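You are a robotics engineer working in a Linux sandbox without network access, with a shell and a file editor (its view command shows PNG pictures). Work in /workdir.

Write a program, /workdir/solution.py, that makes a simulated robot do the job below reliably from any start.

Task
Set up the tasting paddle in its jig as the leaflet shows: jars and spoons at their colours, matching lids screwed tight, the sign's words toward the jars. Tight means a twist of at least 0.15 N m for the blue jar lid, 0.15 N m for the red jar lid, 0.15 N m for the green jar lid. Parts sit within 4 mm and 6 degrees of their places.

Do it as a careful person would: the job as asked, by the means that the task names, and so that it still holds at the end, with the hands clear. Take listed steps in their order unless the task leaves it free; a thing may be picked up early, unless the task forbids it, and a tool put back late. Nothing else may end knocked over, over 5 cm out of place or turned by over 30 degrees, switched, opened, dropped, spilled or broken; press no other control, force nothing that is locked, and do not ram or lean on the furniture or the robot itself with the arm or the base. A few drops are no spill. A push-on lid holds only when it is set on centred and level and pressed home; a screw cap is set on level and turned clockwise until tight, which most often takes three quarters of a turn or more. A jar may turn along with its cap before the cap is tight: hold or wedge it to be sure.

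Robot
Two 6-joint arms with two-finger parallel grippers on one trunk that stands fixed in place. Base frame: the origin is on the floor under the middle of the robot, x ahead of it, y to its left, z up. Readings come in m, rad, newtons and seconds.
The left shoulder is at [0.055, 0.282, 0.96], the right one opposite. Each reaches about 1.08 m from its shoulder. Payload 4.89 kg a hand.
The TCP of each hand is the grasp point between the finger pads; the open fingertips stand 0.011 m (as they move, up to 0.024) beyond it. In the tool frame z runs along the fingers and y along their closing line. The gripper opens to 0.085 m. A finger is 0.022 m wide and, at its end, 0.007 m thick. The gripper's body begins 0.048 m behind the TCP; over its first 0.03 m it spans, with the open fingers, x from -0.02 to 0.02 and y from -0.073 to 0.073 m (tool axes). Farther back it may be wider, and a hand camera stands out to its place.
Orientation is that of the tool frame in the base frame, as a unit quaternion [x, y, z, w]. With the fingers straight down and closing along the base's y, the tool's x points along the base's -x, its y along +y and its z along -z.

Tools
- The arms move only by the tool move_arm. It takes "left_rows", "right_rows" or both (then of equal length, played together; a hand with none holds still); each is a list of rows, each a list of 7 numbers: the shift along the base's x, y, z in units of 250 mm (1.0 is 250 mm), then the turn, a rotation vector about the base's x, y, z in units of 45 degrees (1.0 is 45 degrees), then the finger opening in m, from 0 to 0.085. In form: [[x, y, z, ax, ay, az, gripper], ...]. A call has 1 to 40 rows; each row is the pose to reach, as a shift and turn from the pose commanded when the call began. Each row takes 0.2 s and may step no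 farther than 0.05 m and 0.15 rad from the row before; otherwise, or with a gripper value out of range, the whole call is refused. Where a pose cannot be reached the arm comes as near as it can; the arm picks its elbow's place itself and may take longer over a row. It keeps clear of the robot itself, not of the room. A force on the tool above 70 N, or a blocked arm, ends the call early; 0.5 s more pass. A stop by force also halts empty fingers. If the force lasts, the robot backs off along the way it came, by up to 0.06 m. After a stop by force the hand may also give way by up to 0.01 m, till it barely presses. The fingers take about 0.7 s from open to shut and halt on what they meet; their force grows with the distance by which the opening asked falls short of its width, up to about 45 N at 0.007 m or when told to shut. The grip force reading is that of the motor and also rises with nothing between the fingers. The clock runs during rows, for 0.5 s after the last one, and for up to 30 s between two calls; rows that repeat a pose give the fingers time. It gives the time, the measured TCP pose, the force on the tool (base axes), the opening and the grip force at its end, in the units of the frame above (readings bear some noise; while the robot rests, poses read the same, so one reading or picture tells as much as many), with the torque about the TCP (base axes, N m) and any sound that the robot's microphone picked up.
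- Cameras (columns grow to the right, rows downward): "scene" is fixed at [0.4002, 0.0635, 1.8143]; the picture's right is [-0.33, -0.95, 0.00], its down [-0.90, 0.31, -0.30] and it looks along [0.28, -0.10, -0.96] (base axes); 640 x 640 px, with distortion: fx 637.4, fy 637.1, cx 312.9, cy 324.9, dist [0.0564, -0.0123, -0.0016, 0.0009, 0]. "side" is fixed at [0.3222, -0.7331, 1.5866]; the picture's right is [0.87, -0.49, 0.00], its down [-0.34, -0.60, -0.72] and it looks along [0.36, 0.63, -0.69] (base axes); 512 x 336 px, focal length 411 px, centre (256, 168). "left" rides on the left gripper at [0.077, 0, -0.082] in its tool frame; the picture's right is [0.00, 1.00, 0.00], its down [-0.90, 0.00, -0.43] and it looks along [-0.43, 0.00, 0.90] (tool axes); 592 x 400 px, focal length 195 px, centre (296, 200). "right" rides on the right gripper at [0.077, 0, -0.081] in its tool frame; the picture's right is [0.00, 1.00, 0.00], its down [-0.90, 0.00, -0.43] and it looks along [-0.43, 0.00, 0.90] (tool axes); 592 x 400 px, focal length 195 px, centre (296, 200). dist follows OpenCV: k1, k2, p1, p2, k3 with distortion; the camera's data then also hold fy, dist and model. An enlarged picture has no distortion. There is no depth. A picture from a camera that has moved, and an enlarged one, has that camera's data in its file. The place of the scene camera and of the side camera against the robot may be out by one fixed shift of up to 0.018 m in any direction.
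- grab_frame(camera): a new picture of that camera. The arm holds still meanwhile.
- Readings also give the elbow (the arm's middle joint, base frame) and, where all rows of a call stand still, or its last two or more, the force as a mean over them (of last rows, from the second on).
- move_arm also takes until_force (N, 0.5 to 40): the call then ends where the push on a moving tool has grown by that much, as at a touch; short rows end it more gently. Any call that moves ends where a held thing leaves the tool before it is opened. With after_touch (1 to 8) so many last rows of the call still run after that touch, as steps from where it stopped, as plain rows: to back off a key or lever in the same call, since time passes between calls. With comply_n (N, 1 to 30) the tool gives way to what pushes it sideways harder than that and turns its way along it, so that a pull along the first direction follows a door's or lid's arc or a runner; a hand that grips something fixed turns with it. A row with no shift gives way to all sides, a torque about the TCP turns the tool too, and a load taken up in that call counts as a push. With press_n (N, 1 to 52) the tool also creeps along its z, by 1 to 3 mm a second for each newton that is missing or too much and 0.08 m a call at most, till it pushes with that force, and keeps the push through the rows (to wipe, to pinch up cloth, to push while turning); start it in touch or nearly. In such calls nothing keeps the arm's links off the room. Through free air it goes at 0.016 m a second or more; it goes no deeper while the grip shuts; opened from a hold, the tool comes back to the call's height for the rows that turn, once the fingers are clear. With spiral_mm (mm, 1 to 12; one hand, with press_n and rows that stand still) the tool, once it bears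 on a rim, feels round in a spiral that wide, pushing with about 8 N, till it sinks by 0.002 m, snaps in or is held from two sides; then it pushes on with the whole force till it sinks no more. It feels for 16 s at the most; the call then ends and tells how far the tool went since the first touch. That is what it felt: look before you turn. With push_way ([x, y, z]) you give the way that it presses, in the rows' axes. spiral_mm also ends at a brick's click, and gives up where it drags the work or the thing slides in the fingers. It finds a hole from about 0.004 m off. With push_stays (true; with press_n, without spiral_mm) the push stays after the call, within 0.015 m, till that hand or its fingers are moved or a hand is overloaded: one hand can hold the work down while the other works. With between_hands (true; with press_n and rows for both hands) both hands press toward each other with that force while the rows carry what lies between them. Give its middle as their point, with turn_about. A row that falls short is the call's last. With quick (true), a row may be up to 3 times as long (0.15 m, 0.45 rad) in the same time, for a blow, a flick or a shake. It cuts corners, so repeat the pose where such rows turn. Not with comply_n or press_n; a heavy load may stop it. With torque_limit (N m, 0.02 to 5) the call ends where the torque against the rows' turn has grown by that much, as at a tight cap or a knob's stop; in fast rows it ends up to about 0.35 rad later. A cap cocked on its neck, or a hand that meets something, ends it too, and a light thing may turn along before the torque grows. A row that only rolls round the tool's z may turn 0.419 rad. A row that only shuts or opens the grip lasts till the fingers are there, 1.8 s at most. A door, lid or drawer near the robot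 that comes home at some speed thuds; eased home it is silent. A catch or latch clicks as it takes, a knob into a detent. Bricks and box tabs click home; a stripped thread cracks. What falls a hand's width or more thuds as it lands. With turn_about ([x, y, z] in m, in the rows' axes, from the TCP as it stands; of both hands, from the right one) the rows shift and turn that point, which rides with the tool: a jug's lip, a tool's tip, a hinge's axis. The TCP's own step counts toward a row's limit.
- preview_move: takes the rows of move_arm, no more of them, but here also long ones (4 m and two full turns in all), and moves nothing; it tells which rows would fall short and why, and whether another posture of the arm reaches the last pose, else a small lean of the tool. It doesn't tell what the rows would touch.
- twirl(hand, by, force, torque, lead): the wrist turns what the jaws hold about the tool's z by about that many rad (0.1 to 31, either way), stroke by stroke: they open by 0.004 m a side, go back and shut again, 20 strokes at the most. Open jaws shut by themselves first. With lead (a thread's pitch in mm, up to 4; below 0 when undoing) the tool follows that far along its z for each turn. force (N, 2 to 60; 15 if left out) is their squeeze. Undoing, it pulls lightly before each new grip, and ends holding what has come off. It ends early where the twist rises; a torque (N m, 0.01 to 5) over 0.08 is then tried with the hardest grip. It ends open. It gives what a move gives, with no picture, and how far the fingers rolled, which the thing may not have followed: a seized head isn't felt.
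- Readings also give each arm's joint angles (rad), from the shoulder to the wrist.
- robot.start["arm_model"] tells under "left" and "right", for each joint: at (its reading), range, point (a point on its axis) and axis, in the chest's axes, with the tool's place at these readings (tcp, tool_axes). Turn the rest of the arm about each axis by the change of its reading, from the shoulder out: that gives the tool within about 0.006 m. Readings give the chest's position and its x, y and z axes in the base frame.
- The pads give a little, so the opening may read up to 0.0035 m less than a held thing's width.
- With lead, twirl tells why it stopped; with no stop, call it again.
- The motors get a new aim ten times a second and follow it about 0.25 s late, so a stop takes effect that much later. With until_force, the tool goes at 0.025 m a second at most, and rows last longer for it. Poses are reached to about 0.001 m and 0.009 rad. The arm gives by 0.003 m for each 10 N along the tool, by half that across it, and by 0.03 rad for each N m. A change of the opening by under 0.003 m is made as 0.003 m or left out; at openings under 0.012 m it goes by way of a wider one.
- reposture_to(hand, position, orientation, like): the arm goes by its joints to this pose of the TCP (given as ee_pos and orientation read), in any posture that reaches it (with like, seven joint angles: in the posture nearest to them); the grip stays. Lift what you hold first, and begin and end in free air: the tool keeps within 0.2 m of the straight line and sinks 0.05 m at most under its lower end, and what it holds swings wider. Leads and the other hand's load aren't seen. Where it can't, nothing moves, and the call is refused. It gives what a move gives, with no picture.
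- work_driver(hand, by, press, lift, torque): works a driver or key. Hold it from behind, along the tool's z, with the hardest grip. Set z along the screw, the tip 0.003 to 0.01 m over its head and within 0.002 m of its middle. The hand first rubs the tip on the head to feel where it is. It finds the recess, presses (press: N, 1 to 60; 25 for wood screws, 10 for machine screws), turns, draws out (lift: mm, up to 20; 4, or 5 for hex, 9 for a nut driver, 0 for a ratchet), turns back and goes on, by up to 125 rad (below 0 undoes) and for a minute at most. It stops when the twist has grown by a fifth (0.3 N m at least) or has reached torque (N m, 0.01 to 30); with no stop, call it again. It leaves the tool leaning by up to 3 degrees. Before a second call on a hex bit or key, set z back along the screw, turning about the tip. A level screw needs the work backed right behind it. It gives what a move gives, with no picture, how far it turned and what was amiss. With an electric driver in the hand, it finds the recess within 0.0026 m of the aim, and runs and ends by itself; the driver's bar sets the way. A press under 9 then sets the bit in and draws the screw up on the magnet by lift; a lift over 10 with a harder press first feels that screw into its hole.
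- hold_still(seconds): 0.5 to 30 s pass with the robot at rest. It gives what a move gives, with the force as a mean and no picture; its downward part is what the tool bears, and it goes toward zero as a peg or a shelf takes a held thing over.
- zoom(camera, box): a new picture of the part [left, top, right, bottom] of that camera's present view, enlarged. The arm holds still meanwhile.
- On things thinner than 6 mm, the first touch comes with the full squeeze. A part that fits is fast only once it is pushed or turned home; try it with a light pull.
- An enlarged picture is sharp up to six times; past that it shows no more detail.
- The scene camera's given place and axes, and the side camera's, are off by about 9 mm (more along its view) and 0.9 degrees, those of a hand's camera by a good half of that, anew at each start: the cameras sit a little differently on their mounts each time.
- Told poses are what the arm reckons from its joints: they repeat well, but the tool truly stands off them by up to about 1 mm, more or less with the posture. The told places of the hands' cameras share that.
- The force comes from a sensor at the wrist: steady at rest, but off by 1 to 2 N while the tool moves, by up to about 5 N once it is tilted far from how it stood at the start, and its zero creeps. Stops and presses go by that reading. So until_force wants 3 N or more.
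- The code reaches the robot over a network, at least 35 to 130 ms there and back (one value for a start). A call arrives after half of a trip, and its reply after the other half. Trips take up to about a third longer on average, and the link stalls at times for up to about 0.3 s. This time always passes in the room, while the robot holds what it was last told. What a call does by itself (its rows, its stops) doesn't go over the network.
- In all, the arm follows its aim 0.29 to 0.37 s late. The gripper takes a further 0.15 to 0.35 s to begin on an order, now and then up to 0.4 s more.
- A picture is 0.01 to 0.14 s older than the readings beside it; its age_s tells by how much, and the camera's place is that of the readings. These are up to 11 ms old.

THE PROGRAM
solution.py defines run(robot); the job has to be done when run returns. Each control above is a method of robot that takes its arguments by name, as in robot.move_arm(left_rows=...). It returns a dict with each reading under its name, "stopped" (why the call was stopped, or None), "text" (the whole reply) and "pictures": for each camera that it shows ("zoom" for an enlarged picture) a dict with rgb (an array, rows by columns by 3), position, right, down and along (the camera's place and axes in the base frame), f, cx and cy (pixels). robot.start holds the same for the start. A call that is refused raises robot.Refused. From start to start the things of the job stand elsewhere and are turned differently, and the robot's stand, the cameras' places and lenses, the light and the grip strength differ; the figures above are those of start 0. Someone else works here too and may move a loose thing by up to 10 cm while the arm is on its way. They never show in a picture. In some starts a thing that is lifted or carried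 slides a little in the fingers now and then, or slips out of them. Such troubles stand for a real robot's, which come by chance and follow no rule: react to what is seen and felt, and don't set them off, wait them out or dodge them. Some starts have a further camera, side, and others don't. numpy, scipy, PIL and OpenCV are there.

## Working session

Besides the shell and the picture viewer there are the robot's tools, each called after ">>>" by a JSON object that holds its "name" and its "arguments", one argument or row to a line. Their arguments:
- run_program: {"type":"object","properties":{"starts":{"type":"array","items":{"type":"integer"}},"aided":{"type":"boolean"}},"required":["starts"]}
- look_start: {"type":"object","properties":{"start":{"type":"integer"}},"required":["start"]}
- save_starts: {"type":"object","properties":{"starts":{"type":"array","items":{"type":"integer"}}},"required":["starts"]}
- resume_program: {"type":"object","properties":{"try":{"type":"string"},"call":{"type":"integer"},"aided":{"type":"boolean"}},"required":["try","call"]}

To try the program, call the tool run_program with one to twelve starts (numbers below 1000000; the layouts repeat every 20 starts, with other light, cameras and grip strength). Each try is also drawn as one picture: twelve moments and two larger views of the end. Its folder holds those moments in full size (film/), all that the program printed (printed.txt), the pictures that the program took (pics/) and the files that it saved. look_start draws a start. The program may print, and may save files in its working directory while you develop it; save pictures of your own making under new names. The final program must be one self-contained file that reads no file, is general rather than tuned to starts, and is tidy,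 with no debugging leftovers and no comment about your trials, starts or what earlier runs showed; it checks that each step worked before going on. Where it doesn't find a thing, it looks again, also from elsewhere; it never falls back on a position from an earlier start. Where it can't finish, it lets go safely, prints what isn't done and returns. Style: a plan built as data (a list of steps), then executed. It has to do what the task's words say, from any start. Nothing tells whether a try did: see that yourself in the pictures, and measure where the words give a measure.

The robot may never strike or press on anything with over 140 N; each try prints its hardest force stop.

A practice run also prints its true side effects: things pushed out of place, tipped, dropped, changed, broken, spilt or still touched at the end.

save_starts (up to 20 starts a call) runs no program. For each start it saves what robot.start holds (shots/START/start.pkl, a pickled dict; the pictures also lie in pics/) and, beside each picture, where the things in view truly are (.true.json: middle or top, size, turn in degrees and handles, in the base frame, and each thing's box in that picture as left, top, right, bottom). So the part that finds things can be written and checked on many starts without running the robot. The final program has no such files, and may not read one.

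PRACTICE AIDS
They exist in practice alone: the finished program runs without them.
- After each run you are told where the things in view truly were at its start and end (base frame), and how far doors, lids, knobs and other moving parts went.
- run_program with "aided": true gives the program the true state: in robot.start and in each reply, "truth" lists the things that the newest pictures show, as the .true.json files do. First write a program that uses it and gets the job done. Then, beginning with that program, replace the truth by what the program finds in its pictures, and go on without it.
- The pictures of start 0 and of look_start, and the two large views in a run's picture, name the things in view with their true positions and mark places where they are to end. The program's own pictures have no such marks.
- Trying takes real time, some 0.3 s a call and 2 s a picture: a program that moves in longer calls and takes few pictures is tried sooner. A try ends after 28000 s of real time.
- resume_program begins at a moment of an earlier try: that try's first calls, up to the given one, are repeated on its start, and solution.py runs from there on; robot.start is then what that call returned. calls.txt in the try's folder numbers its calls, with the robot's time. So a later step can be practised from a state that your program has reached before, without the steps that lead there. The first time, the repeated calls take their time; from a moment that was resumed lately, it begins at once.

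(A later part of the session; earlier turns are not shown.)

```bash
cd /workdir && ls && wc -l src/*.py && cat src/a_geometry.py src/b_arm.py
```

```text
build.sh
dev_head.py
dev_tail.py
dv.py
e1.py
e2.py
e3.py
e4.py
explib.py
kin.py
pics
runs
shots
solution.py
src
start0
t1.py
t10.py
t1b.py
t2.py
t3.py
t3b.py
t4.py
t5.py
t6.py
t7.py
t8.py
t9.py
tmp
tr.py
vis.py
x1.py
  125 src/a_geometry.py
  163 src/b_arm.py
  204 src/c_view.py
  225 src/d_things.py
  150 src/e_bench.py
  163 src/f_moves.py
  316 src/g_job.py
   28 src/h_plan.py
 1374 total
from functools import lru_cache
from itertools import permutations, product

import cv2
import numpy as np
from scipy.spatial import ConvexHull
from scipy.spatial.transform import Rotation

DEG = np.pi / 180
X, Y, Z = np.eye(3)


class Trouble(Exception):
    """A step did not work out; the message says how."""


# ---------------------------------------------------------------- geometry
# A pose is a 4 x 4 matrix. Lengths are in m and angles in rad.

def pose(place=(0, 0, 0), axes=None):
    matrix = np.eye(4)
    matrix[:3, 3] = place
    if axes is not None:
        matrix[:3, :3] = axes
    return matrix


def shift(x=0.0, y=0.0, z=0.0):
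    return pose((x, y, z))


def turn(vector):
    return pose(axes=cv2.Rodrigues(np.asarray(vector, float))[0])


def nudge(six):
    """The pose of a shift (first three numbers) and a rotation vector."""
    return pose(six[:3]) @ turn(six[3:])


def rotation_vector(axes):
    return Rotation.from_matrix(axes[:3, :3]).as_rotvec()


def carry(matrix, points):
    return np.asarray(points, float) @ matrix[:3, :3].T + matrix[:3, 3]


def inverse(matrix):
    return pose(-matrix[:3, 3] @ matrix[:3, :3], matrix[:3, :3].T)


def length(vector):
    return float(np.linalg.norm(vector))


def unit(vector):
    return vector / max(length(vector), 1e-12)


def tilt_of(matrix):
    return float(np.arccos(np.clip(matrix[2, 2], -1, 1)))


def yaw_of(matrix):
    return float(np.arctan2(matrix[1, 0] - matrix[0, 1], matrix[0, 0] + matrix[1, 1]))


def ring(radius, height, angles):
    return np.stack([radius * np.cos(angles), radius * np.sin(angles), np.full(len(angles), height)], 1)


def pointing(yaw=0.0, lean=0.0):
    """The tool pointing down, turned by yaw and leant about its closing line away from its camera."""
    return turn(Z * yaw) @ turn(Y * (np.pi - lean))


def box(xs, ys, zs):
    return np.array(list(product(xs, ys, zs)), float)


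def block(half_x, half_y, low, high):
    return box((-half_x, half_x), (-half_y, half_y), (low, high))


def drum(radius, low, high):
    return np.vstack([ring(radius / np.cos(15 * DEG), height, np.arange(12) * 30 * DEG) for height in (low, high)])


def skin(bodies, spacing):
    """Points spread over the faces of convex bodies."""
    points = []
    for corners in bodies:
        for a, b, c in corners[ConvexHull(corners).simplices]:
            count = int(max(length(a - b), length(b - c), length(c - a)) / spacing) + 1
            i, j = np.triu_indices(count + 1)
            points.append(a + np.outer(i, b - a) / count + np.outer(count - j, c - a) / count)
    points = np.vstack(bodies + points)
    thinned = np.unique(np.round(points / spacing), axis=0, return_index=True)[1]
    return np.vstack(bodies + [points[thinned]])


class Solids:
    """Convex bodies, each given by its corners."""

    def __init__(self, bodies):
        faces = [np.unique(ConvexHull(corners).equations.round(6), axis=0) for corners in bodies]
        self.firsts = np.cumsum([0] + [len(each) for each in faces[:-1]])
        self.faces = np.vstack(faces).astype(np.float32)

    def heights(self, points):
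        return self.faces[:, :3] @ np.asarray(points, np.float32).reshape(-1, 3).T + self.faces[:, 3:]

    def gap(self, points):
        """The least distance of the points from the bodies, on the safe side; below zero inside."""
        heights = self.heights(points)
        return float(min(each.max(0).min() for each in np.split(heights, self.firsts[1:])))

    def hide(self, eye, points, margin=0.0):
        """Which points the bodies hide from the eye."""
        near, far = self.heights(points) - margin, self.heights(eye) - margin
        crossing = near / np.where(near == far, 1e-9, near - far)
        enter = np.maximum.reduceat(np.where(near > 0, np.where(far > 0, 2, crossing), 0), self.firsts)
        leave = np.minimum.reduceat(np.where(far > 0, crossing, 1), self.firsts)
        return (enter < leave).any(0)


# ---------------------------------------------------------------- the arms

WIDE_OPEN = 0.085
FREE_JOINTS = [0, 1, 3, 4, 5, 6]


def fingertip(opening):
    """How far the fingertips stand beyond the TCP."""
    return float(np.sqrt(0.057 ** 2 - (opening / 2 - 0.0062) ** 2) - 0.033)


def hand_pieces(opening):
    """The fingers, the gripper's body and its fittings as convex bodies in the tool's frame."""
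    face, tip = opening / 2, fingertip(opening)
    elbow = 0.064 + 0.012 * opening / WIDE_OPEN
    pad = [(face, tip), (face + 0.007, tip), (face + 0.0135, tip - 0.006), (face + 0.0135, tip - 0.04), (face, tip - 0.04)]
    knuckle = [(face, tip - 0.04), (face + 0.031, tip - 0.044), (elbow, tip - 0.09), (elbow, -0.095), (0.004, -0.095)]
    fingers = [np.array([(x, y * side, z) for x in (-half, half) for y, z in profile])
               for half, profile in ((0.011, pad), (0.0195, knuckle)) for side in (-1, 1)]
    return fingers + [block(0.02, 0.03, -0.095, -0.048), drum(0.041, -0.2, -0.08),
                      box((-0.062, -0.035), (-0.02, 0.02), (-0.073, -0.12)),
                      box((0.03, 0.1), (-0.018, 0.018), (-0.078, -0.125))]


@lru_cache(maxsize=None)
def hand_points(millimetres):
    pieces = hand_pieces(millimetres / 1000)
    return np.vstack([skin(pieces[:2], 0.005), skin(pieces[2:], 0.011)])


class Arm:
    """One arm: its kinematics, its camera, the pose last asked of it and its moves."""

    def __init__(self, robot, side):
        self.robot, self.side = robot, side
        self.sign = 1 if side == "left" else -1
        self.reading = robot.start
        self.model = {key: np.array(robot.start["arm_model"][side][key], float)
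                      for key in ("at", "range", "point", "axis", "tcp", "tool_axes")}
        self.chest = pose(robot.start["chest position"], np.array(robot.start["chest axes"]).T)
        self.goal = self.measured
        self.grip = min(self.opening, WIDE_OPEN)
        self.lens = View(robot.start["pictures"][side])
        self.mount = inverse(self.goal) @ self.lens.pose
        self.mount_error, self.white = np.eye(4), np.ones(3)
        self.rest = shift(0.45, 0.5 * self.sign, 1.05) @ pointing()
        self.load = None        # the part in the fingers, and its pose in the tool's frame

    def read(self, name):
        return np.array(self.reading[f"{self.side}_{name}"], float)

    @property
    def measured(self):
        return pose(self.read("ee_pos"), Rotation.from_quat(self.read("orientation")).as_matrix())

    @property
    def opening(self):
        return float(self.read("opening"))

    @property
    def joints(self):
        return self.read("joint angles")

    def forward(self, joints):
        """The tool's pose, and a point on and the direction of each joint's axis."""
        link, points, axes = self.chest, [], []
        for point, axis, angle in zip(self.model["point"], self.model["axis"], joints - self.model["at"]):
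            points.append(carry(link, point))
            axes.append(link[:3, :3] @ axis)
            step = turn(axis * angle)
            step[:3, 3] = point - step[:3, :3] @ point
            link = link @ step
        return link @ pose(self.model["tcp"], self.model["tool_axes"].T), np.array(points), np.array(axes)

    def solve(self, target):
        """Joint angles for a tool pose, well inside their ranges and short of a straight elbow, or None."""
        joints = self.model["at"].copy()
        joints[6] = joints[0] + yaw_of(target @ inverse(pointing()))
        for _ in range(14):
            tool, points, axes = self.forward(joints)
            miss = np.r_[target[:3, 3] - tool[:3, 3], rotation_vector(target @ inverse(tool))]
            if length(miss) < 5e-4:
                low, high = self.model["range"][FREE_JOINTS].T
                inside = np.all((joints[FREE_JOINTS] > low + 0.1) & (joints[FREE_JOINTS] < high - 0.1))
                return joints if inside and joints[3] > 0.35 and np.sin(joints[5]) > 0.35 else None
            jacobian = np.vstack([np.cross(axes, tool[:3, 3] - points).T, axes.T])[:, FREE_JOINTS]
            step = np.linalg.solve(jacobian.T @ jacobian + 1e-4 * np.eye(6), jacobian.T @ miss)
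            joints[FREE_JOINTS] += step * min(1.0, 0.6 / np.abs(step).max())
            joints[3] = max(joints[3], 0.15)
        return None

    def spine(self, joints):
        """Points along the middle of the links, from the elbow to the gripper."""
        tool, points, _ = self.forward(joints)
        corners = [*points[3:6], carry(tool, -0.242 * Z), carry(tool, -0.15 * Z)]
        return np.vstack([np.linspace(start, end, int(length(end - start) / 0.04) + 2)
                          for start, end in zip(corners, corners[1:])])

    def points(self, opening=None):
        """Points on the hand and on what it holds, in the tool's frame."""
        points = hand_points(round(1000 * (self.opening if opening is None else opening)))
        return points if self.load is None else np.vstack([points, carry(self.load[1], self.load[0].points)])

    def aim(self, target, yaw, slant, distance):
        """The tool pose in which the camera looks at a point, at a slant from above, with the fingers out of the way."""
        sight = self.mount[:3, :3] @ unit(np.array([0, -0.25, 1]))
        tool = pointing(yaw, slant - np.arctan2(-sight[0], sight[2]))
        return pose(target - tool[:3, :3] @ (self.mount[:3, 3] + sight * distance)) @ tool

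    def look(self, target, radius):
        """An enlarged picture of what lies within a radius of a point."""
        local = carry(inverse(self.goal @ self.mount @ self.mount_error), target)
        half = self.lens.size / 2 * np.clip(2 * radius * self.lens.focal[1] / local[2] / self.lens.size[1], 1 / 6, 1)
        middle = np.clip(self.lens.pixels(local), half, self.lens.size - half)
        reply = self.robot.zoom(camera=self.side, box=[int(round(k)) for k in (*(middle - half), *(middle + half))])
        view = View(reply["pictures"]["zoom"], self.mount_error, self.white)
        view.hands = [carry(self.goal, piece) for piece in hand_pieces(self.opening)[:5]]
        return view

    def play(self, poses, **options):
        """Send poses as rows. Gives the reason of an early stop, or None."""
        for first in range(0, len(poses), 40):
            batch = poses[first:first + 40]
            rows, last = [], np.zeros(3)
            for each in batch:
                spin = rotation_vector(each[:3, :3] @ self.goal[:3, :3].T)
                other = spin - 2 * np.pi * unit(spin)
                last = other if length(other - last) < length(spin - last) else spin
                rows.append([*((each[:3, 3] - self.goal[:3, 3]) / 0.25).tolist(), *(last / (45 * DEG)).tolist(), self.grip])
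            self.reading = self.robot.move_arm(**{f"{self.side}_rows": rows}, **options)
            stopped = self.reading["stopped"]
            astray = length(self.measured[:3, 3] - batch[-1][:3, 3]) > 0.015
            self.goal = self.measured if stopped or astray or "spiral_mm" in options else batch[-1].copy()
            if "press_n" in options:
                self.goal[2, 3] = self.measured[2, 3]
            if stopped or astray:
                return stopped or "the arm fell short"
        return None

    @staticmethod
    def line(start, end, step=0.035, angle_step=0.11):
        """Poses from start to end that begin and end gently and turn the way the wrist allows."""
        down = inverse(pointing())
        yaws = [yaw_of(each @ down) for each in (start, end)]
        leans = [turn(-Z * yaw) @ pose(axes=each[:3, :3]) for yaw, each in zip(yaws, (start, end))]
        between = rotation_vector(leans[1] @ inverse(leans[0]))
        way = end[:3, 3] - start[:3, 3]
        span = max(length(way) / step, (abs(yaws[1] - yaws[0]) + length(between)) / angle_step)
        count = int(np.ceil(1.25 * span)) + 1
        speeds = np.minimum(1, np.minimum(np.arange(1, count + 1), np.arange(count, 0, -1)) / max(1, count / 5))
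        return [pose(start[:3, 3] + way * t) @ turn(Z * (yaws[0] + (yaws[1] - yaws[0]) * t)) @ turn(between * t) @ leans[0]
                for t in np.cumsum(speeds) / speeds.sum()]

    def go(self, end, step=0.035, **options):
        poses = self.line(self.goal, end, step)
        return self.play(poses + poses[-1:], **options)

        if abs(opening - self.grip) > 1e-4:
            self.grip = float(opening)
            self.play([self.goal] * 2)
```

```bash
cd /workdir && cat src/c_view.py src/d_things.py
```

```text
# ---------------------------------------------------------------- pictures

COLOUR_LEVELS = {"blue": 0.2, "red": 0.45, "green": 0.14}       # from here on a pixel shows the colour
CEILINGS = {"blue": 0.55, "red": 0.85, "green": 0.5, "amber": 0.8}


class View:
    """A picture with its camera's pose and lens, and maps of how well each pixel shows a colour."""

    def __init__(self, picture, mount_error=None, white=(1.0, 1.0, 1.0)):
        self.rgb, self.white = picture["rgb"], np.float32(white)
        self.size = np.array(self.rgb.shape[1::-1])
        axes = np.stack([picture[name] for name in ("right", "down", "along")], 1)
        self.told = pose(picture["position"], Rotation.from_matrix(axes).as_matrix())
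        self.pose = self.told if mount_error is None else self.told @ mount_error
        self.focal = np.array([picture["f"], picture.get("fy") or picture["f"]], float)
        self.centre = np.array([picture["cx"], picture["cy"]], float) - 0.5
        self.dist = picture.get("dist")
        self.hands = []
        self.screen = None
        self.maps = {}

    @property
    def eye(self):
        return self.pose[:3, 3]

    def pixels(self, local):
        """Where points given in the camera's frame show."""
        flat = local[..., :2] / np.maximum(local[..., 2:], 1e-3)
        if self.dist is not None:
            k1, k2, p1, p2, k3 = self.dist
            x, y = np.moveaxis(np.clip(flat, -1.5, 1.5), -1, 0)
            r2 = x * x + y * y
            radial = 1 + r2 * (k1 + r2 * (k2 + r2 * k3))
            flat = np.stack([x * radial + 2 * p1 * x * y + p2 * (r2 + 2 * x * x),
                             y * radial + p1 * (r2 + 2 * y * y) + 2 * p2 * x * y], -1)
        return flat * self.focal + self.centre

    def project(self, points):
        return self.pixels(carry(inverse(self.pose), points))

    def on_level(self, pixels, height):
        """The points at a height that pixels look at."""
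        wanted = np.asarray(pixels, float)
        local = np.concatenate([(wanted - self.centre) / self.focal, np.ones(wanted.shape[:-1] + (1,))], -1)
        for _ in range(4):
            local[..., :2] += (wanted - self.pixels(local)) / self.focal
        rays = local @ self.pose[:3, :3].T
        return self.eye + rays * ((height - self.eye[2]) / np.minimum(rays[..., 2:], -1e-3))

    def frames(self, pixels):
        return np.all((pixels >= 1) & (pixels <= self.size - 2), -1)

    def sees(self, points):
        seen = self.frames(self.project(points))
        return seen if self.screen is None else seen & ~self.screen.hide(self.eye, points)

    def map(self, name):
        """Maps built from ratios of the colour channels, so that shadows leave them nearly alone."""
        if not self.maps:
            smooth = cv2.GaussianBlur(self.rgb.astype(np.float32) / self.white, (0, 0), 0.8)
            red, green, blue = cv2.split(np.log(smooth + 8))
            hues = {"blue": np.minimum(blue - red, 2 * (blue - green)),
                    "green": np.minimum(green - red, 2 * (green - blue)),
                    "red": red - green - np.maximum(green - blue, 0),
                    "amber": np.minimum(green - blue, 2 * (red - green))}
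            self.maps = {hue: np.clip(values, -0.1, CEILINGS[hue]) for hue, values in hues.items()}
            self.maps["dark"] = -(red + green + blue) / 3
        return self.maps[name]

    def sample(self, name, pixels):
        return cv2.remap(self.map(name), pixels.astype(np.float32), None, cv2.INTER_LINEAR,
                         borderMode=cv2.BORDER_REPLICATE)

    def blobs(self, colour, height, known=None):
        """The middle pixel and the area (m2) of each patch of a colour that the known solids don't cover."""
        mask = cv2.GaussianBlur(self.map(colour), (0, 0), 1.0) > COLOUR_LEVELS[colour]
        if known is not None:
            for first in range(0, len(rows), 5000):
                r, c = rows[first:first + 5000], columns[first:first + 5000]
                mask[r, c] = ~known.hide(self.eye, self.on_level(np.stack([c, r], 1), height - 0.03), 0.004)
        scale = length(self.on_level(self.size / 2, height) - self.eye) / self.focal[0]
        kernel = np.ones((2 * int(0.002 / scale) + 3,) * 2, np.uint8)
        mask = cv2.morphologyEx(mask.astype(np.uint8), cv2.MORPH_CLOSE, kernel)
        _, _, sizes, middles = cv2.connectedComponentsWithStats(mask)
        depths = carry(inverse(self.pose), self.on_level(middles[1:], height))[:, 2]
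        areas = sizes[1:, cv2.CC_STAT_AREA] * (depths / self.focal[0]) ** 2
        return [(middles[1 + k], areas[k]) for k in np.argsort(-areas) if areas[k] > 6e-5]


class Outline:
    """Points along a thing's edges, with the edge's direction, the way out, and the map that drops there."""

    def __init__(self):
        self.channels = np.zeros(0, "U6")
        self.points = self.along = self.outward = np.zeros((0, 3))

    def add(self, channel, points, along, outward):
        self.channels = np.append(self.channels, [channel] * len(points))
        self.points = np.vstack([self.points, points])
        self.along = np.vstack([self.along, np.broadcast_to(along, points.shape)])
        self.outward = np.vstack([self.outward, np.broadcast_to(outward, points.shape)])

    def segment(self, channel, start, end, outward, spacing=0.003):
        start, end = np.array(start, float), np.array(end, float)
        count = max(2, round(length(end - start) / spacing))
        parts = (np.arange(count) + 1) / (count + 1)
        self.add(channel, start + np.outer(parts, end - start), unit(end - start), outward)

    def rectangle(self, channel, middle, half_a, half_b):
        for along, out in ((half_a, half_b), (half_a, -half_b), (half_b, half_a), (half_b, -half_a)):
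            self.segment(channel, middle + out - along, middle + out + along, unit(out))

    def arc(self, channel, radius, height, angles, outward):
        """outward: the radial and the axial part of the way out."""
        radial = ring(1, 0, angles)
        self.add(channel, ring(radius, height, angles), np.cross(Z, radial), outward[0] * radial + outward[1] * Z)

    def flanks(self, channel, radius, low, high, eye):
        """The two straight edges with which a cylinder shows to the eye."""
        facing, half = facing_side(radius, eye)
        for point in ring(radius, 0, np.array([facing - half, facing + half])):
            self.segment(channel, point + Z * low, point + Z * high, unit(point), 0.002)


def facing_side(radius, eye):
    """The middle and half the width, as angles, of a cylinder's side that faces the eye."""
    return np.arctan2(eye[1], eye[0]), np.arccos(radius / max(length(eye[:2]), radius))


def trace(view, outline, placed):
    """The outline's points in sight: their maps, places, pixels, ways out in the picture and m per pixel."""
    seen = view.sees(carry(view.pose @ placed, outline.points))
    local = carry(placed, outline.points[seen])
    spots = view.pixels(local)
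    tangents, ways_out = (view.pixels(local + 1e-4 * way[seen] @ placed[:3, :3].T) - spots
                          for way in (outline.along, outline.outward))
    normals = tangents[:, ::-1] * [1, -1] / np.maximum(np.linalg.norm(tangents, axis=1, keepdims=True), 1e-9)
    normals *= np.where(np.sum(normals * ways_out, 1) < 0, -1, 1)[:, None]
    return outline.channels[seen], outline.points[seen], spots, normals, np.maximum(local[:, 2], 0.02) / view.focal[0]


def contrast(view, model, where, shifts):
    """For each shift of a thing from a pose, how much more of its colour lies inside its outline than outside."""
    placed = inverse(view.pose) @ where
    channels, _, spots, normals, scales = trace(view, model.outline(inverse(placed)[:3, 3]), placed)
    moves = view.project(where[:3, 3] + shifts) - view.project(where[:3, 3])
    across = normals * 0.002 / scales[:, None]
    total = np.zeros(len(shifts))
    for channel in set(channels):
        inside, outside = (view.sample(channel, (spots + way)[channels == channel][:, None] + moves) for way in (-across, across))
        total += (inside - outside).sum(0) / CEILINGS[channel]
    return total / max(len(spots), 20)


def match_edges(view, outline, placed, reach):
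    """For each outline point in sight, the edge found within reach (m) across it."""
    channels, points, spots, normals, scales = trace(view, outline, placed)
    span = max(3.0, reach * view.focal[0] / max(placed[2, 3], 0.05))
    steps = np.arange(-int(span) - 2, int(span) + 3)
    lines = spots[:, None] + steps[:, None] * normals[:, None]
    profiles = np.zeros(lines.shape[:2])
    for channel in set(channels):
        profiles[channels == channel] = view.sample(channel, lines[channels == channel])
    drops = (profiles[:, :-4] + profiles[:, 1:-3] - profiles[:, 3:-1] - profiles[:, 4:]) / 2
    steps = steps[2:-2]
    merit = np.minimum(drops, 0.3 + 0.3 * drops) * np.exp(-(steps / span) ** 2)
    best = np.clip(np.argmax(merit, 1), 1, len(steps) - 2)
    before, peak, after = (drops[np.arange(len(best)), best + k] for k in (-1, 0, 1))
    offsets = steps[best] + np.clip((after - before) / np.maximum(2 * (2 * peak - before - after), 1e-6), -1, 1)
    return {"points": points, "targets": spots + offsets[:, None] * normals, "normals": normals,
            "scales": scales, "weights": np.clip((peak - 0.04) / 0.12, 0, 1)}


def fit_edges(views, outline_for, placing, spreads, reaches):
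    """Fit a model's edges to pictures, in each of which all edges may also lie a little too far out or in.

    placing(numbers) gives the model's pose in each view's camera frame, and spreads how far each number may
    be from zero. Gives the numbers, and for each view the share of the points in sight that met an edge.
    """
    count = len(spreads)
    spreads = np.r_[spreads, [0.15 / view.focal[0] for view in views]]
    numbers = np.zeros(len(spreads))

    def misses(trial):
        return [np.sum((view.pixels(carry(placed, m["points"])) - m["targets"]) * m["normals"], 1) * m["scales"] + swell
                for view, placed, m, swell in zip(views, placing(trial[:count]), matches, trial[count:])]

    for reach in reaches:
        matches = [match_edges(view, outline_for(inverse(placed)[:3, 3]), placed, reach)
                   for view, placed in zip(views, placing(numbers[:count]))]
        trust = np.concatenate([m["weights"] for m in matches])
        now = np.concatenate(misses(numbers))
        slopes = np.stack([np.concatenate(misses(numbers + 1e-6 * e)) - now for e in np.eye(len(numbers))], 1) / 1e-6
        for limit in (1.2 * reach, 0.9 * reach, 0.7 * reach, 0.5 * reach):
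            weights = trust * np.clip(1 - (now / limit) ** 2, 0, 1) ** 2 / (0.7 * reach) ** 2
            step = -np.linalg.solve(slopes.T @ (slopes * weights[:, None]) + np.diag(spreads ** -2),
                                    slopes.T @ (weights * now) + numbers / spreads ** 2)
            numbers, now = numbers + step, now + slopes @ step
    met = [(np.abs(miss) < np.maximum(0.0006, m["scales"])) & (m["weights"] > 0.25) for miss, m in zip(misses(numbers), matches)]
    return numbers[:count], [each.sum() / max(len(each), 20) for each in met]


# ---------------------------------------------------------------- the things

PADDLE_LEVEL = 0.774                            # about the height of the paddle's top
TABLE, BOARD, SEAT = -0.034, -0.026, -0.016     # the table, the board and the seats' floors, from that top
ROW_PITCH, LABEL_X = 0.078, -0.0513
ALL_ROUND = np.arange(-180, 180, 15) * DEG


class Paddle:
    """The paddle. Its frame sits in the middle of its top, with the labels toward -x."""

    def __init__(self, where, colours):
        self.pose = where
        self.rows = dict(zip(colours, (ROW_PITCH, 0.0, -ROW_PITCH)))

    @classmethod
    def find(cls, view):
        """Look for three labels of different colours in a row."""
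        spots = {colour: [view.on_level(middle, PADDLE_LEVEL) for middle, area in view.blobs(colour, PADDLE_LEVEL)
                          if 2e-4 < area < 1.6e-3] for colour in COLOUR_LEVELS}
        best, found = 0.02, None
        for colours in permutations(COLOUR_LEVELS):
            for left, middle, right in product(*(spots[colour] for colour in colours)):
                way = unit(left - right)
                misfit = length(left - middle - ROW_PITCH * way) + length(middle - right - ROW_PITCH * way)
                if misfit < best and way[1] > 0:
                    where = pose((left + middle + right) / 3, np.stack([np.cross(way, Z), way, Z], 1)) @ shift(-LABEL_X)
                    best, found = misfit, cls(where, colours)
        return found

    def at(self, x, y, z):
        return carry(self.pose, (x, y, z))

    def white(self, view):
        """The colour cast with which a view shows the white board in front of the paddle."""
        spots = view.project(carry(self.pose, box(np.linspace(-0.15, -0.09, 5), np.linspace(-0.15, 0.15, 15), (BOARD,))))
        columns, rows = spots[view.frames(spots)].astype(int).T
        shades = view.rgb[rows, columns] + 1.0
        return shades / shades.mean(1, keepdims=True)

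    def outline(self, eye):
        edges = Outline()
        for colour, y in self.rows.items():
            edges.rectangle(colour, np.array([LABEL_X, y, 0]), X * 0.0075, Y * 0.031)
            edges.rectangle(colour, np.array([0.0105, y - 0.034, 0]), X * 0.0025, Y * 0.007)
            edges.rectangle("dark", np.array([0.018, y - 0.034, 0]), X * 0.003, Y * 0.0065)
        edges.rectangle("dark", np.array([0.048, 0, 0]), X * 0.003, Y * 0.0455)
        for out, half, run in ((X, 0.065, Y * 0.115), (-X, 0.065, Y * 0.115), (Y, 0.135, X * 0.045), (-Y, 0.135, X * 0.045)):
            if eye @ out < half:
                edges.segment("dark", out * half - run, out * half + run, out, 0.006)
        return edges

    def patches(self, colour):
        """The label and the tag of a colour."""
        y = self.rows[colour]
        return [carry(self.pose @ shift(LABEL_X, y), block(0.0075, 0.031, -0.001, 0)),
                carry(self.pose @ shift(0.0105, y - 0.034), block(0.0025, 0.007, -0.001, 0))]

    def bodies(self):
        """The paddle and its jig."""
        return [carry(self.pose, each) for each in (block(0.065, 0.135, TABLE, 0), block(0.075, 0.145, TABLE, -0.01))]

    def ground(self, point):
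        """The height of the paddle, the board or the table under a point."""
        x, y, _ = carry(inverse(self.pose), point)
        on_paddle, on_board = abs(x) < 0.065 and abs(y) < 0.135, -0.195 < x < 0.125 and abs(y) < 0.37
        return self.pose[2, 3] + (0 if on_paddle else BOARD if on_board else TABLE)

    def surroundings(self):
        """The board, the table, and the space in which the leaflet stands."""
        leaflet = np.vstack([box((0.135, 0.5), (-0.4, 0.4), (TABLE,)), box((0.21, 0.5), (-0.4, 0.4), (0.25,))])
        return [carry(self.pose, each) for each in (box((-0.185, 0.115), (-0.36, 0.36), (TABLE, BOARD)),
                                                    box((-0.26, 0.6), (-1, 1), (-0.1, TABLE)), leaflet)]


def tipped(height, tilt, every):
    """Ways of resting, tilted toward all sides, with the middle at a height above the board."""
    return [turn(Z * yaw) @ shift(z=height) @ turn(Y * tilt) for yaw in ALL_ROUND[::every]]


class Part:
    """A loose part. Its frame sits in its middle, with z upward once it is in place."""

    def __init__(self, colour):
        self.colour = colour
        self.name = f"{colour} {type(self).__name__.lower()}"
        self.pose = None
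        self.seated = False
        self.points = skin(self.pieces, 0.006)

    def bodies(self, where=None):
        return [carry(self.pose if where is None else where, piece) for piece in self.pieces]

    def grasp(self, yaw, lean, width, lowest):
        """The tool's pose in the part's frame, with the fingers reaching down to a given height."""
        pivot = lowest + 0.008 * np.cos(lean) + 0.011 * abs(np.sin(lean))
        return shift(z=pivot) @ pointing(yaw, lean) @ shift(z=0.008 - fingertip(width))


class RoundPart(Part):
    turns = ALL_ROUND
    holder = None

    def grasps(self):
        """Groups of grasps, each with its width and cost; those of a group differ only by a turn of the part."""
        for lean in self.leans * DEG:
            yield self.width, abs(lean) / (15 * DEG), [self.grasp(yaw, lean, self.width, self.lowest) for yaw in ALL_ROUND]

    def seat(self, paddle):
        return paddle.pose @ shift(-0.0162, paddle.rows[self.colour], self.seat_height)

    @staticmethod
    def tidy(where):
        """The same place and axis with y level; what is nearly upright stands flat."""
        if tilt_of(where) < 7 * DEG:
            return pose(where[:3, 3])
        axis = where[:3, 2]
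        level = unit(np.cross(Z, axis))
        return pose(where[:3, 3], np.stack([np.cross(level, axis), level, axis], 1))


class Jar(RoundPart):
    pieces = [drum(0.022, -0.025, 0.025)]
    width, half_height, seat_height, sink = 0.044, 0.025, SEAT + 0.025, -SEAT
    rests = [shift(z=0.025), shift(z=0.017)] + tipped(0.022, 17 * DEG, 3) + tipped(0.018, 90 * DEG, 1)
    lowest, leans = -0.003, np.array([0, 10, -10, 20, -20, 30, -30, 45, -45, 55, -55])
    band, disc = (-0.0074, 0.0092), (0.0173, 0.0232)

    def outline(self, eye):
        edges = Outline()
        facing, half = facing_side(0.022, eye)
        front = facing + np.linspace(-0.85, 0.85, 21) * half
        edges.arc(self.colour, 0.022, self.band[0], front, (0, -1))
        edges.arc(self.colour, 0.022, self.band[1], front, (0, 1))
        edges.flanks(self.colour, 0.022, *self.band, eye)
        if eye[2] > 0.03:
            edges.arc("amber", *self.disc, facing + np.pi + np.linspace(-1.3, 1.3, 17), (1, 1))
        if abs(eye[2]) < 0.7 * length(eye[:2]):
            edges.flanks("amber", self.disc[0], 0.016, 0.023, eye)
            edges.flanks("amber", 0.02, -0.02, -0.01, eye)
        return edges


class Lid(RoundPart):
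    pieces = [drum(0.023, -0.007, 0.007)]
    width, half_height, seat_height, sink = 0.046, 0.007, SEAT + 0.051, 0.0
    rests = [shift(z=0.007), shift(z=-0.001)] + tipped(0.005, 18 * DEG, 3)
    lowest, leans = -0.004, np.array([0, 10, -10, 20, -20, 30, -30])

    def outline(self, eye):
        edges = Outline()
        facing, half = facing_side(0.0227, eye)
        top = (0.0227, 0.0052) if length(eye[:2]) < eye[2] else (0.021, 0.007)
        edges.arc(self.colour, *top, facing + np.pi + np.linspace(-0.7, 0.7, 23) * (np.pi - half), (1, 1))
        edges.arc(self.colour, 0.0227, 0.0052, facing + np.pi + np.array([-0.95, -0.87, 0.87, 0.95]) * (np.pi - half), (1, 1))
        if half > 0.5:
            edges.arc(self.colour, 0.0227, -0.0071, facing + np.linspace(-0.9, 0.9, 25) * half, (1, -1))
            edges.flanks(self.colour, 0.0227, -0.007, 0.005, eye)
        return edges


class FlatPart(Part):
    turns = [0.0]
    sink = -SEAT

    def grasps(self):
        """Groups of one grasp each, with its width and cost."""
        for lean, yaw in product(np.array([0, 10, -10, 20, -20, 30, -30]) * DEG, (90 * DEG, -90 * DEG)):
            yield self.width, abs(lean) / (15 * DEG), [self.grasp(yaw, lean, self.width, self.lowest)]

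    @staticmethod
    def tidy(where):
        return where


class Spoon(FlatPart):
    bowl = [(0.0036, 0.0495), (0.0091, 0.042), (0.012, 0.031), (0.0092, 0.021)]
    pieces = [block(0.0025, 0.006, -0.0495, 0.02),
              np.array([(x, y * side, z) for y, z in bowl for side in (-1, 1) for x in (-0.0025, 0.0025)])]
    holder = block(0.016, 0.031, -0.0495, -0.0315)
    width, half_height, lowest = 0.006, 0.0495, 0.017
    rests = [shift(z=0.0495)] + tipped(0.002, 90 * DEG, 1)

    def seat(self, paddle):
        return paddle.pose @ shift(0.018, paddle.rows[self.colour] - 0.034, SEAT + self.half_height)

    def outline(self, eye):
        edges = Outline()
        for sx, sy in product((-1, 1), repeat=2):
            if (sx * eye[0] > 0.0025) != (sy * eye[1] > 0.006):
                corner = np.array([0.0025 * sx, 0.006 * sy, 0])
                edges.segment(self.colour, corner - Z * 0.0495, corner + Z * 0.016, (sx, sy, 0))
        for out, half, run in ((X, 0.0025, Y * 0.006), (-X, 0.0025, Y * 0.006), (Y, 0.006, X * 0.0025), (-Y, 0.006, X * 0.0025)):
            if (eye @ out > half) != (eye[2] < -0.0495):
                middle = out * half - Z * 0.0495
                edges.segment(self.colour, middle - run, middle + run, out - Z, 0.002)
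        if abs(eye[0]) > 0.4 * length(eye):
            rim = np.array([(0, -y, z) for y, z in self.bowl[::-1]] + [(0, y, z) for y, z in self.bowl])
            for start, end in zip(rim, rim[1:]):
                edges.segment(self.colour, start, end, np.cross(X, end - start), 0.002)
        return edges


class Sign(FlatPart):
    """Its print is on the side toward -x."""

    pieces = [block(0.0025, 0.045, -0.0525, 0.0525)]
    holder = block(0.016, 0.066, -0.0525, -0.0345)
    width, half_height, lowest = 0.005, 0.0525, 0.022
    rests = tipped(0.0525, 0, 1) + tipped(0.002, 90 * DEG, 1)

    def __init__(self):
        super().__init__("red")
        self.name = "sign"

    def seat(self, paddle):
        return paddle.pose @ shift(0.048, 0, SEAT + self.half_height)

    def outline(self, eye):
        edges = Outline()
        if -eye[0] > 0.15 * length(eye):
            edges.rectangle("red", np.array([-0.0026, 0, 0.0167]), Y * 0.042, Z * 0.0326)
        return edges
```

```bash
cd /workdir && cat src/e_bench.py src/f_moves.py
```

```text
# ---------------------------------------------------------------- what stands where

REACHES = (0.004, 0.003, 0.002, 0.0014, 0.001)
GOOD_FIT = 0.6


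def fit_pose(model, views, guess, spreads, reaches, frame=None):
    """A thing's pose near a guess, and how well it fits in each view. The spreads are along the frame's axes."""
    frame = pose(guess[:3, 3]) if frame is None else frame
    befores, after = [inverse(view.pose) @ frame for view in views], inverse(frame) @ guess

    def placing(numbers):
        moved = nudge(numbers) @ after
        return [before @ moved for before in befores]

    numbers, shares = fit_edges(views, model.outline, placing, spreads, reaches)
    return frame @ nudge(numbers) @ after, shares


class Bench:
    """The paddle, the loose parts and what the pictures tell of them."""

    def __init__(self, paddle):
        self.paddle = paddle
        self.parts = {part.name: part for part in
                      [kind(colour) for kind in (Lid, Spoon) for colour in COLOUR_LEVELS] + [Sign()] +
                      [Jar(colour) for colour in COLOUR_LEVELS]}
        self.holders = {}

    def bodies(self, *left_out):
        """Whatever stands on the board or the table."""
        bodies = list(self.holders.values()) + ([] if self.paddle in left_out else self.paddle.bodies())
        for part in self.parts.values():
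            if part.pose is not None and part not in left_out:
                bodies += part.bodies()
        return bodies

    def obstacles(self, *left_out):
        return Solids(self.paddle.surroundings() + self.bodies(*left_out))

    def screen(self, views, *left_out):
        """Tell the views what may hide a thing in them."""
        for view in views:
            view.screen = Solids(view.hands + self.bodies(*left_out))

    def in_work_area(self, point):
        x, y, z = carry(inverse(self.paddle.pose), point)
        return -0.32 < x < 0.17 and abs(y) < 0.6 and TABLE - 0.01 < z < 0.1

    def shown(self, part, view, where):
        """The share of a part's outline that the view would show."""
        points = part.outline(carry(inverse(where), view.eye)).points
        return view.sees(carry(where, points)).mean() if len(points) else 0.0

    def settle(self, part, where):
        """Note where a part is, and the holder in which it must be standing."""
        part.pose = part.tidy(where)
        standing = self.paddle.ground(where[:3, 3]) + part.half_height
        if tilt_of(part.pose) == 0 and abs(where[2, 3] - standing) < 0.006:
            part.pose[2, 3] = standing
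        away = length((where[:3, 3] - part.seat(self.paddle)[:3, 3])[:2]) > 0.1
        if part.holder is not None and tilt_of(where) < 10 * DEG and away:
            self.holders[part.name] = carry(pose(where[:3, 3]) @ turn(Z * yaw_of(where)), part.holder)

    def fit_resting(self, part, views, guesses):
        """The best fit near any of the guesses, and its quality."""
        shifts = box(np.arange(-7, 8) * 0.002, np.arange(-7, 8) * 0.002, (0,))
        ranked = []
        for guess in guesses:
            scores = sum(contrast(view, part, guess, shifts) for view in views)
            ranked.append((scores.max(), pose(shifts[scores.argmax()]) @ guess))
        ranked.sort(key=lambda entry: -entry[0])
        if part.holder is not None and tilt_of(ranked[0][1]) < 10 * DEG:
            for view in views:
                view.screen = Solids(view.hands + self.bodies(part) + [carry(ranked[0][1], part.holder)])
        spreads = (0.005, 0.005, 0.005) + ((0.15, 0.15, 0.15) if part.holder is None else (0.04, 0.04, 0.15))
        fits = [fit_pose(part, views, guess, spreads, REACHES) for _, guess in ranked[:4]]
        where, shares = max(fits, key=lambda fit: sum(fit[1]))
        return where, float(np.mean(shares))

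    def guesses(self, part, view, pixel):
        """The ways in which a part could be resting to show as a patch around a pixel."""
        for rest in part.rests:
            where = self.paddle.pose @ shift(z=BOARD) @ rest
            where[:3, 3] = view.on_level(pixel, where[2, 3])
            edges = part.outline(carry(inverse(where), view.eye))
            if len(edges.points):
                middle = carry(where, edges.points[edges.channels == part.colour].mean(0))
                where[:3, 3] += view.on_level(pixel, middle[2]) - middle
                if self.in_work_area(where[:3, 3]):
                    yield where

    def refit(self, part, views):
        """Fit a part where it was last seen. Gives whether it is still there."""
        self.screen(views, part)
        guesses = [part.pose] + ([] if part.holder is not None else
                                 [pose(part.pose[:3, 3], rest[:3, :3]) for rest in part.rests[1:]])
        where, quality = self.fit_resting(part, views, guesses)
        if quality > GOOD_FIT:
            self.settle(part, where)
        return quality > GOOD_FIT

    def observe(self, views):
        """Check the loose parts that the views should show, and find out what other coloured patches are."""
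        unsure = []
        for part in self.parts.values():
            if part.seated:
                continue
            self.screen(views, part)
            if part.pose is not None and min(self.shown(part, view, part.pose) for view in views) > 0.6:
                if self.refit(part, views):
                    continue
                part.pose = None
            unsure.append(part)
        for colour, view in product(COLOUR_LEVELS, views):
            while self.identify([part for part in unsure if part.colour == colour], view, views, unsure):
                pass

    def identify(self, candidates, view, views, unsure):
        """Find one of the candidates, all of one colour, among the patches that nothing known explains."""
        if not candidates:
            return False
        colour = candidates[0].colour
        known = self.paddle.patches(colour) + [body for part in self.parts.values() for body in
                                               (part.bodies() if part.colour == colour and part.pose is not None else [])]
        for pixel, _ in view.blobs(colour, self.paddle.pose[2, 3], Solids(known))[:6]:
            fits = []
            for part in candidates:
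                self.screen(views, part)
                guesses = list(self.guesses(part, view, pixel))
                if guesses:
                    where, quality = self.fit_resting(part, views, guesses)
                    if quality > GOOD_FIT and min(self.shown(part, each, where) for each in views) > 0.5:
                        fits.append((quality, part, where))
            if fits:
                _, part, where = max(fits, key=lambda fit: fit[0])
                self.settle(part, where)
                unsure.remove(part)
                return True
        return False

    def anchor(self, view):
        """Put a view's pose right by the paddle, so that a part can be measured against its seat."""
        self.screen([view], self.paddle)
        where, (share,) = fit_pose(self.paddle, [view], self.paddle.pose, [0.0015] * 3 + [0.002] * 3, REACHES)
        if share > 0.4:
            view.pose = self.paddle.pose @ inverse(where) @ view.pose
        return share > 0.4


# ---------------------------------------------------------------- moving and looking

TRUNK = box((-0.3, 0.19), (-0.5, 0.5), (0, 1.1))
# Where to search, from the paddle's middle, and the way from which to look.
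STATIONS = [(-0.05, 0.28, 0), (-0.05, -0.28, 0), (-0.2, 0.25, -60), (-0.2, -0.25, 60), (-0.12, 0.0, 0),
            (-0.08, 0.42, 40), (-0.08, -0.42, -40), (0.03, 0.12, 0), (0.03, -0.12, 0), (-0.1, 0.25, 80), (-0.1, -0.25, -80)]


class Worker:
    """Both arms, with clear moves and looks over the bench."""

    def __init__(self, robot):
        self.robot = robot
        self.arms = [Arm(robot, "left"), Arm(robot, "right")]
        self.bench = None
        self.trunk = Solids([TRUNK])

    def other(self, arm):
        return self.arms[arm is self.arms[0]]

    def nearest(self, point):
        return self.arms[int(point[1] < 0)]

    def room(self, arm, tool, obstacles, points):
        """The gap that the arm keeps in a tool pose, and its joint angles; the gap is -1 if it is out of reach."""
        placed = carry(tool, points)
        gap = obstacles.gap(placed)
        joints = arm.solve(tool) if gap > 0 else None
        if joints is None:
            return -1.0, None
        spine = arm.spine(joints)
        return min(gap, obstacles.gap(spine) - 0.06, self.trunk.gap(placed), 0.64 - np.abs(spine[:, 1]).max()), joints

    def travel(self, arm, target, *left_out):
        """Go to a tool pose on the lowest way that is clear."""
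        start, points = arm.goal, arm.points()
        rises = [0.0] if self.bench is None else [None, 0.0, 0.02, 0.04, 0.07, 0.1, 0.14]
        obstacles = self.bench and self.bench.obstacles(*left_out)
        for rise in rises:
            level = max(start[2, 3], target[2, 3]) + (rise or 0.0)
            corners = [] if rise is None else [shift(z=level - end[2, 3]) @ end for end in (start, target)]
            corners = [start] + corners + [target]
            if obstacles is None or self.is_clear(corners, points, obstacles):
                break
        poses = [each for a, b in zip(corners, corners[1:]) if not np.allclose(a, b, atol=1e-4)
                 for each in arm.line(a, b, 0.035 if arm.load is None else 0.025)]
        stopped = arm.play(poses + [target])
        if stopped:
            raise Trouble(f"the {arm.side} arm was stopped on its way: {stopped}")

    @staticmethod
    def is_clear(corners, points, obstacles):
        """Whether a way keeps a good gap, which near its ends need be no more than it is there."""
        ends = [(end[:3, 3], obstacles.gap(carry(end, points)) - 0.003) for end in (corners[0], corners[-1])]
        for a, b in zip(corners, corners[1:]):
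            for tool in Arm.line(a, b, 0.015):
                wanted = min([0.016] + [gap + 0.2 * length(tool[:3, 3] - place) for place, gap in ends])
                if obstacles.gap(carry(tool, points)) < wanted:
                    return False
        return True

    def park(self, arm):
        if not np.allclose(arm.goal, arm.rest, atol=0.01):
            self.travel(arm, arm.rest)

    def viewpoints(self, arm, target, ways, slants, distance, *left_out):
        """Tool poses, by the way they look, from which the camera has a free sight of a point."""
        other = self.other(arm)
        hand = [carry(other.goal, piece) for piece in hand_pieces(other.opening)]
        obstacles, sight = self.bench.obstacles(), Solids(self.bench.bodies(self.bench.paddle, *left_out) + hand)
        limbs = np.vstack([other.spine(other.joints), carry(other.goal, other.points()[::20])])
        for way in ways:
            for slant in slants:
                tool = arm.aim(target, way * DEG, slant * DEG, distance)
                gap, joints = self.room(arm, tool, obstacles, arm.points())
                if gap < 0.025 or sight.hide((tool @ arm.mount)[:3, 3], target)[0]:
                    continue
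                own = np.vstack([arm.spine(joints), carry(tool, arm.points()[::20])])
                if np.linalg.norm(own[:, None] - limbs, axis=2).min() > 0.12:
                    yield way, tool
                    break

    def look_twice(self, arm, target, radius, distance, way, *left_out):
        """Two views of a point, from either side of a way if they can be had."""
        self.park(self.other(arm))
        views, used = [], []
        for offsets in ((35, 20, 55, 0, 75, 100, -20), (-35, -20, -55, 0, -75, -100, 55, 75, 100)):
            ways = [way - arm.sign * offset for offset in offsets]
            ways = [each for each in ways if abs(each) < 150 and all(abs(each - taken) > 45 for taken in used)]
            for found, tool in self.viewpoints(arm, target, ways, (46, 36, 55), distance, *left_out):
                self.travel(arm, tool)
                views.append(arm.look(target, radius))
                used.append(found)
                break
        return views

    def search(self, parts):
        """Look over the table until all the parts are found."""
        for x, y, way in STATIONS:
            if all(part.pose is not None for part in parts):
                return
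            target = self.bench.paddle.at(x, y, 0)
            views = self.look_twice(self.arms[int(y < 0)], target, 0.17, 0.42, way)
            if len(views) == 2:
                self.bench.observe(views)

    def measure(self, arm, part):
        """Look closely at a loose part. Gives whether it is still about where it was."""
        was = part.pose[:3, 3]
        for way in (0, -50 * arm.sign):
            views = self.look_twice(arm, was, part.half_height + 0.04, 0.26, way, part)
            if len(views) == 2:
                if self.bench.refit(part, views):
                    return True
                part.pose = None
                self.bench.observe(views)
                if part.pose is not None:
                    return length(part.pose[:3, 3] - was) < 0.03
        part.pose = None
        return False

    def spot_paddle(self):
        """Guesses of where the paddle is: from the fixed cameras, then from the hands'."""
        for camera in ("scene", "side"):
            if camera in self.robot.start["pictures"]:
                yield Paddle.find(View(self.robot.grab_frame(camera=camera)["pictures"][camera]))
        for arm, x in product(self.arms, (0.75, 0.65, 0.85)):
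            target = np.array([x, 0.03 * arm.sign, PADDLE_LEVEL])
            self.park(self.other(arm))
            self.travel(arm, shift(z=0.05) @ arm.aim(target, 0, 30 * DEG, 0.42))
            yield Paddle.find(arm.look(target, 0.22))

    def calibrate(self, arm):
        """Learn how the hand's camera sits on its mount, and where the paddle is, from views of the paddle."""
        self.park(self.other(arm))
        paddle, views = self.bench.paddle, []
        for way, slant, distance in ((0, 22, 0.29), (-40, 42, 0.3), (-90, 26, 0.28), (0, 48, 0.32), (0, 6, 0.27),
                                     (50, 20, 0.28), (90, -8, 0.28)):
            target = paddle.at(-0.015, 0, 0)
            for _, tool in self.viewpoints(arm, target, [way * arm.sign], (slant, slant + 10), distance):
                self.travel(arm, tool)
                views.append(arm.look(target, 0.105 if abs(way) < 45 else 0.13))
                if len(views) == 1:
                    paddle = Paddle.find(views[0]) or paddle
        if len(views) < 4:
            return None

        def placing(numbers):
            where = paddle.pose @ nudge(np.r_[numbers[6:9], 0, 0, numbers[9]])
            return [inverse(view.told @ nudge(numbers[:6])) @ where for view in views]

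        numbers, shares = fit_edges(views, paddle.outline, placing, [0.006] * 3 + [0.012] * 3 + [0.01] * 3 + [0.02],
                                    (0.018, 0.014, 0.01, 0.008, 0.006, 0.004, 0.003, 0.002, 0.0015, 0.0015))
        if np.median(shares) < GOOD_FIT:
            return None
        arm.mount_error = nudge(numbers[:6])
        paddle.pose = paddle.pose @ nudge(np.r_[numbers[6:9], 0, 0, numbers[9]])
        for view in views:
            view.pose = view.told @ arm.mount_error
        arm.white = np.median(np.vstack([paddle.white(view) for view in views]), 0)
        return paddle
```

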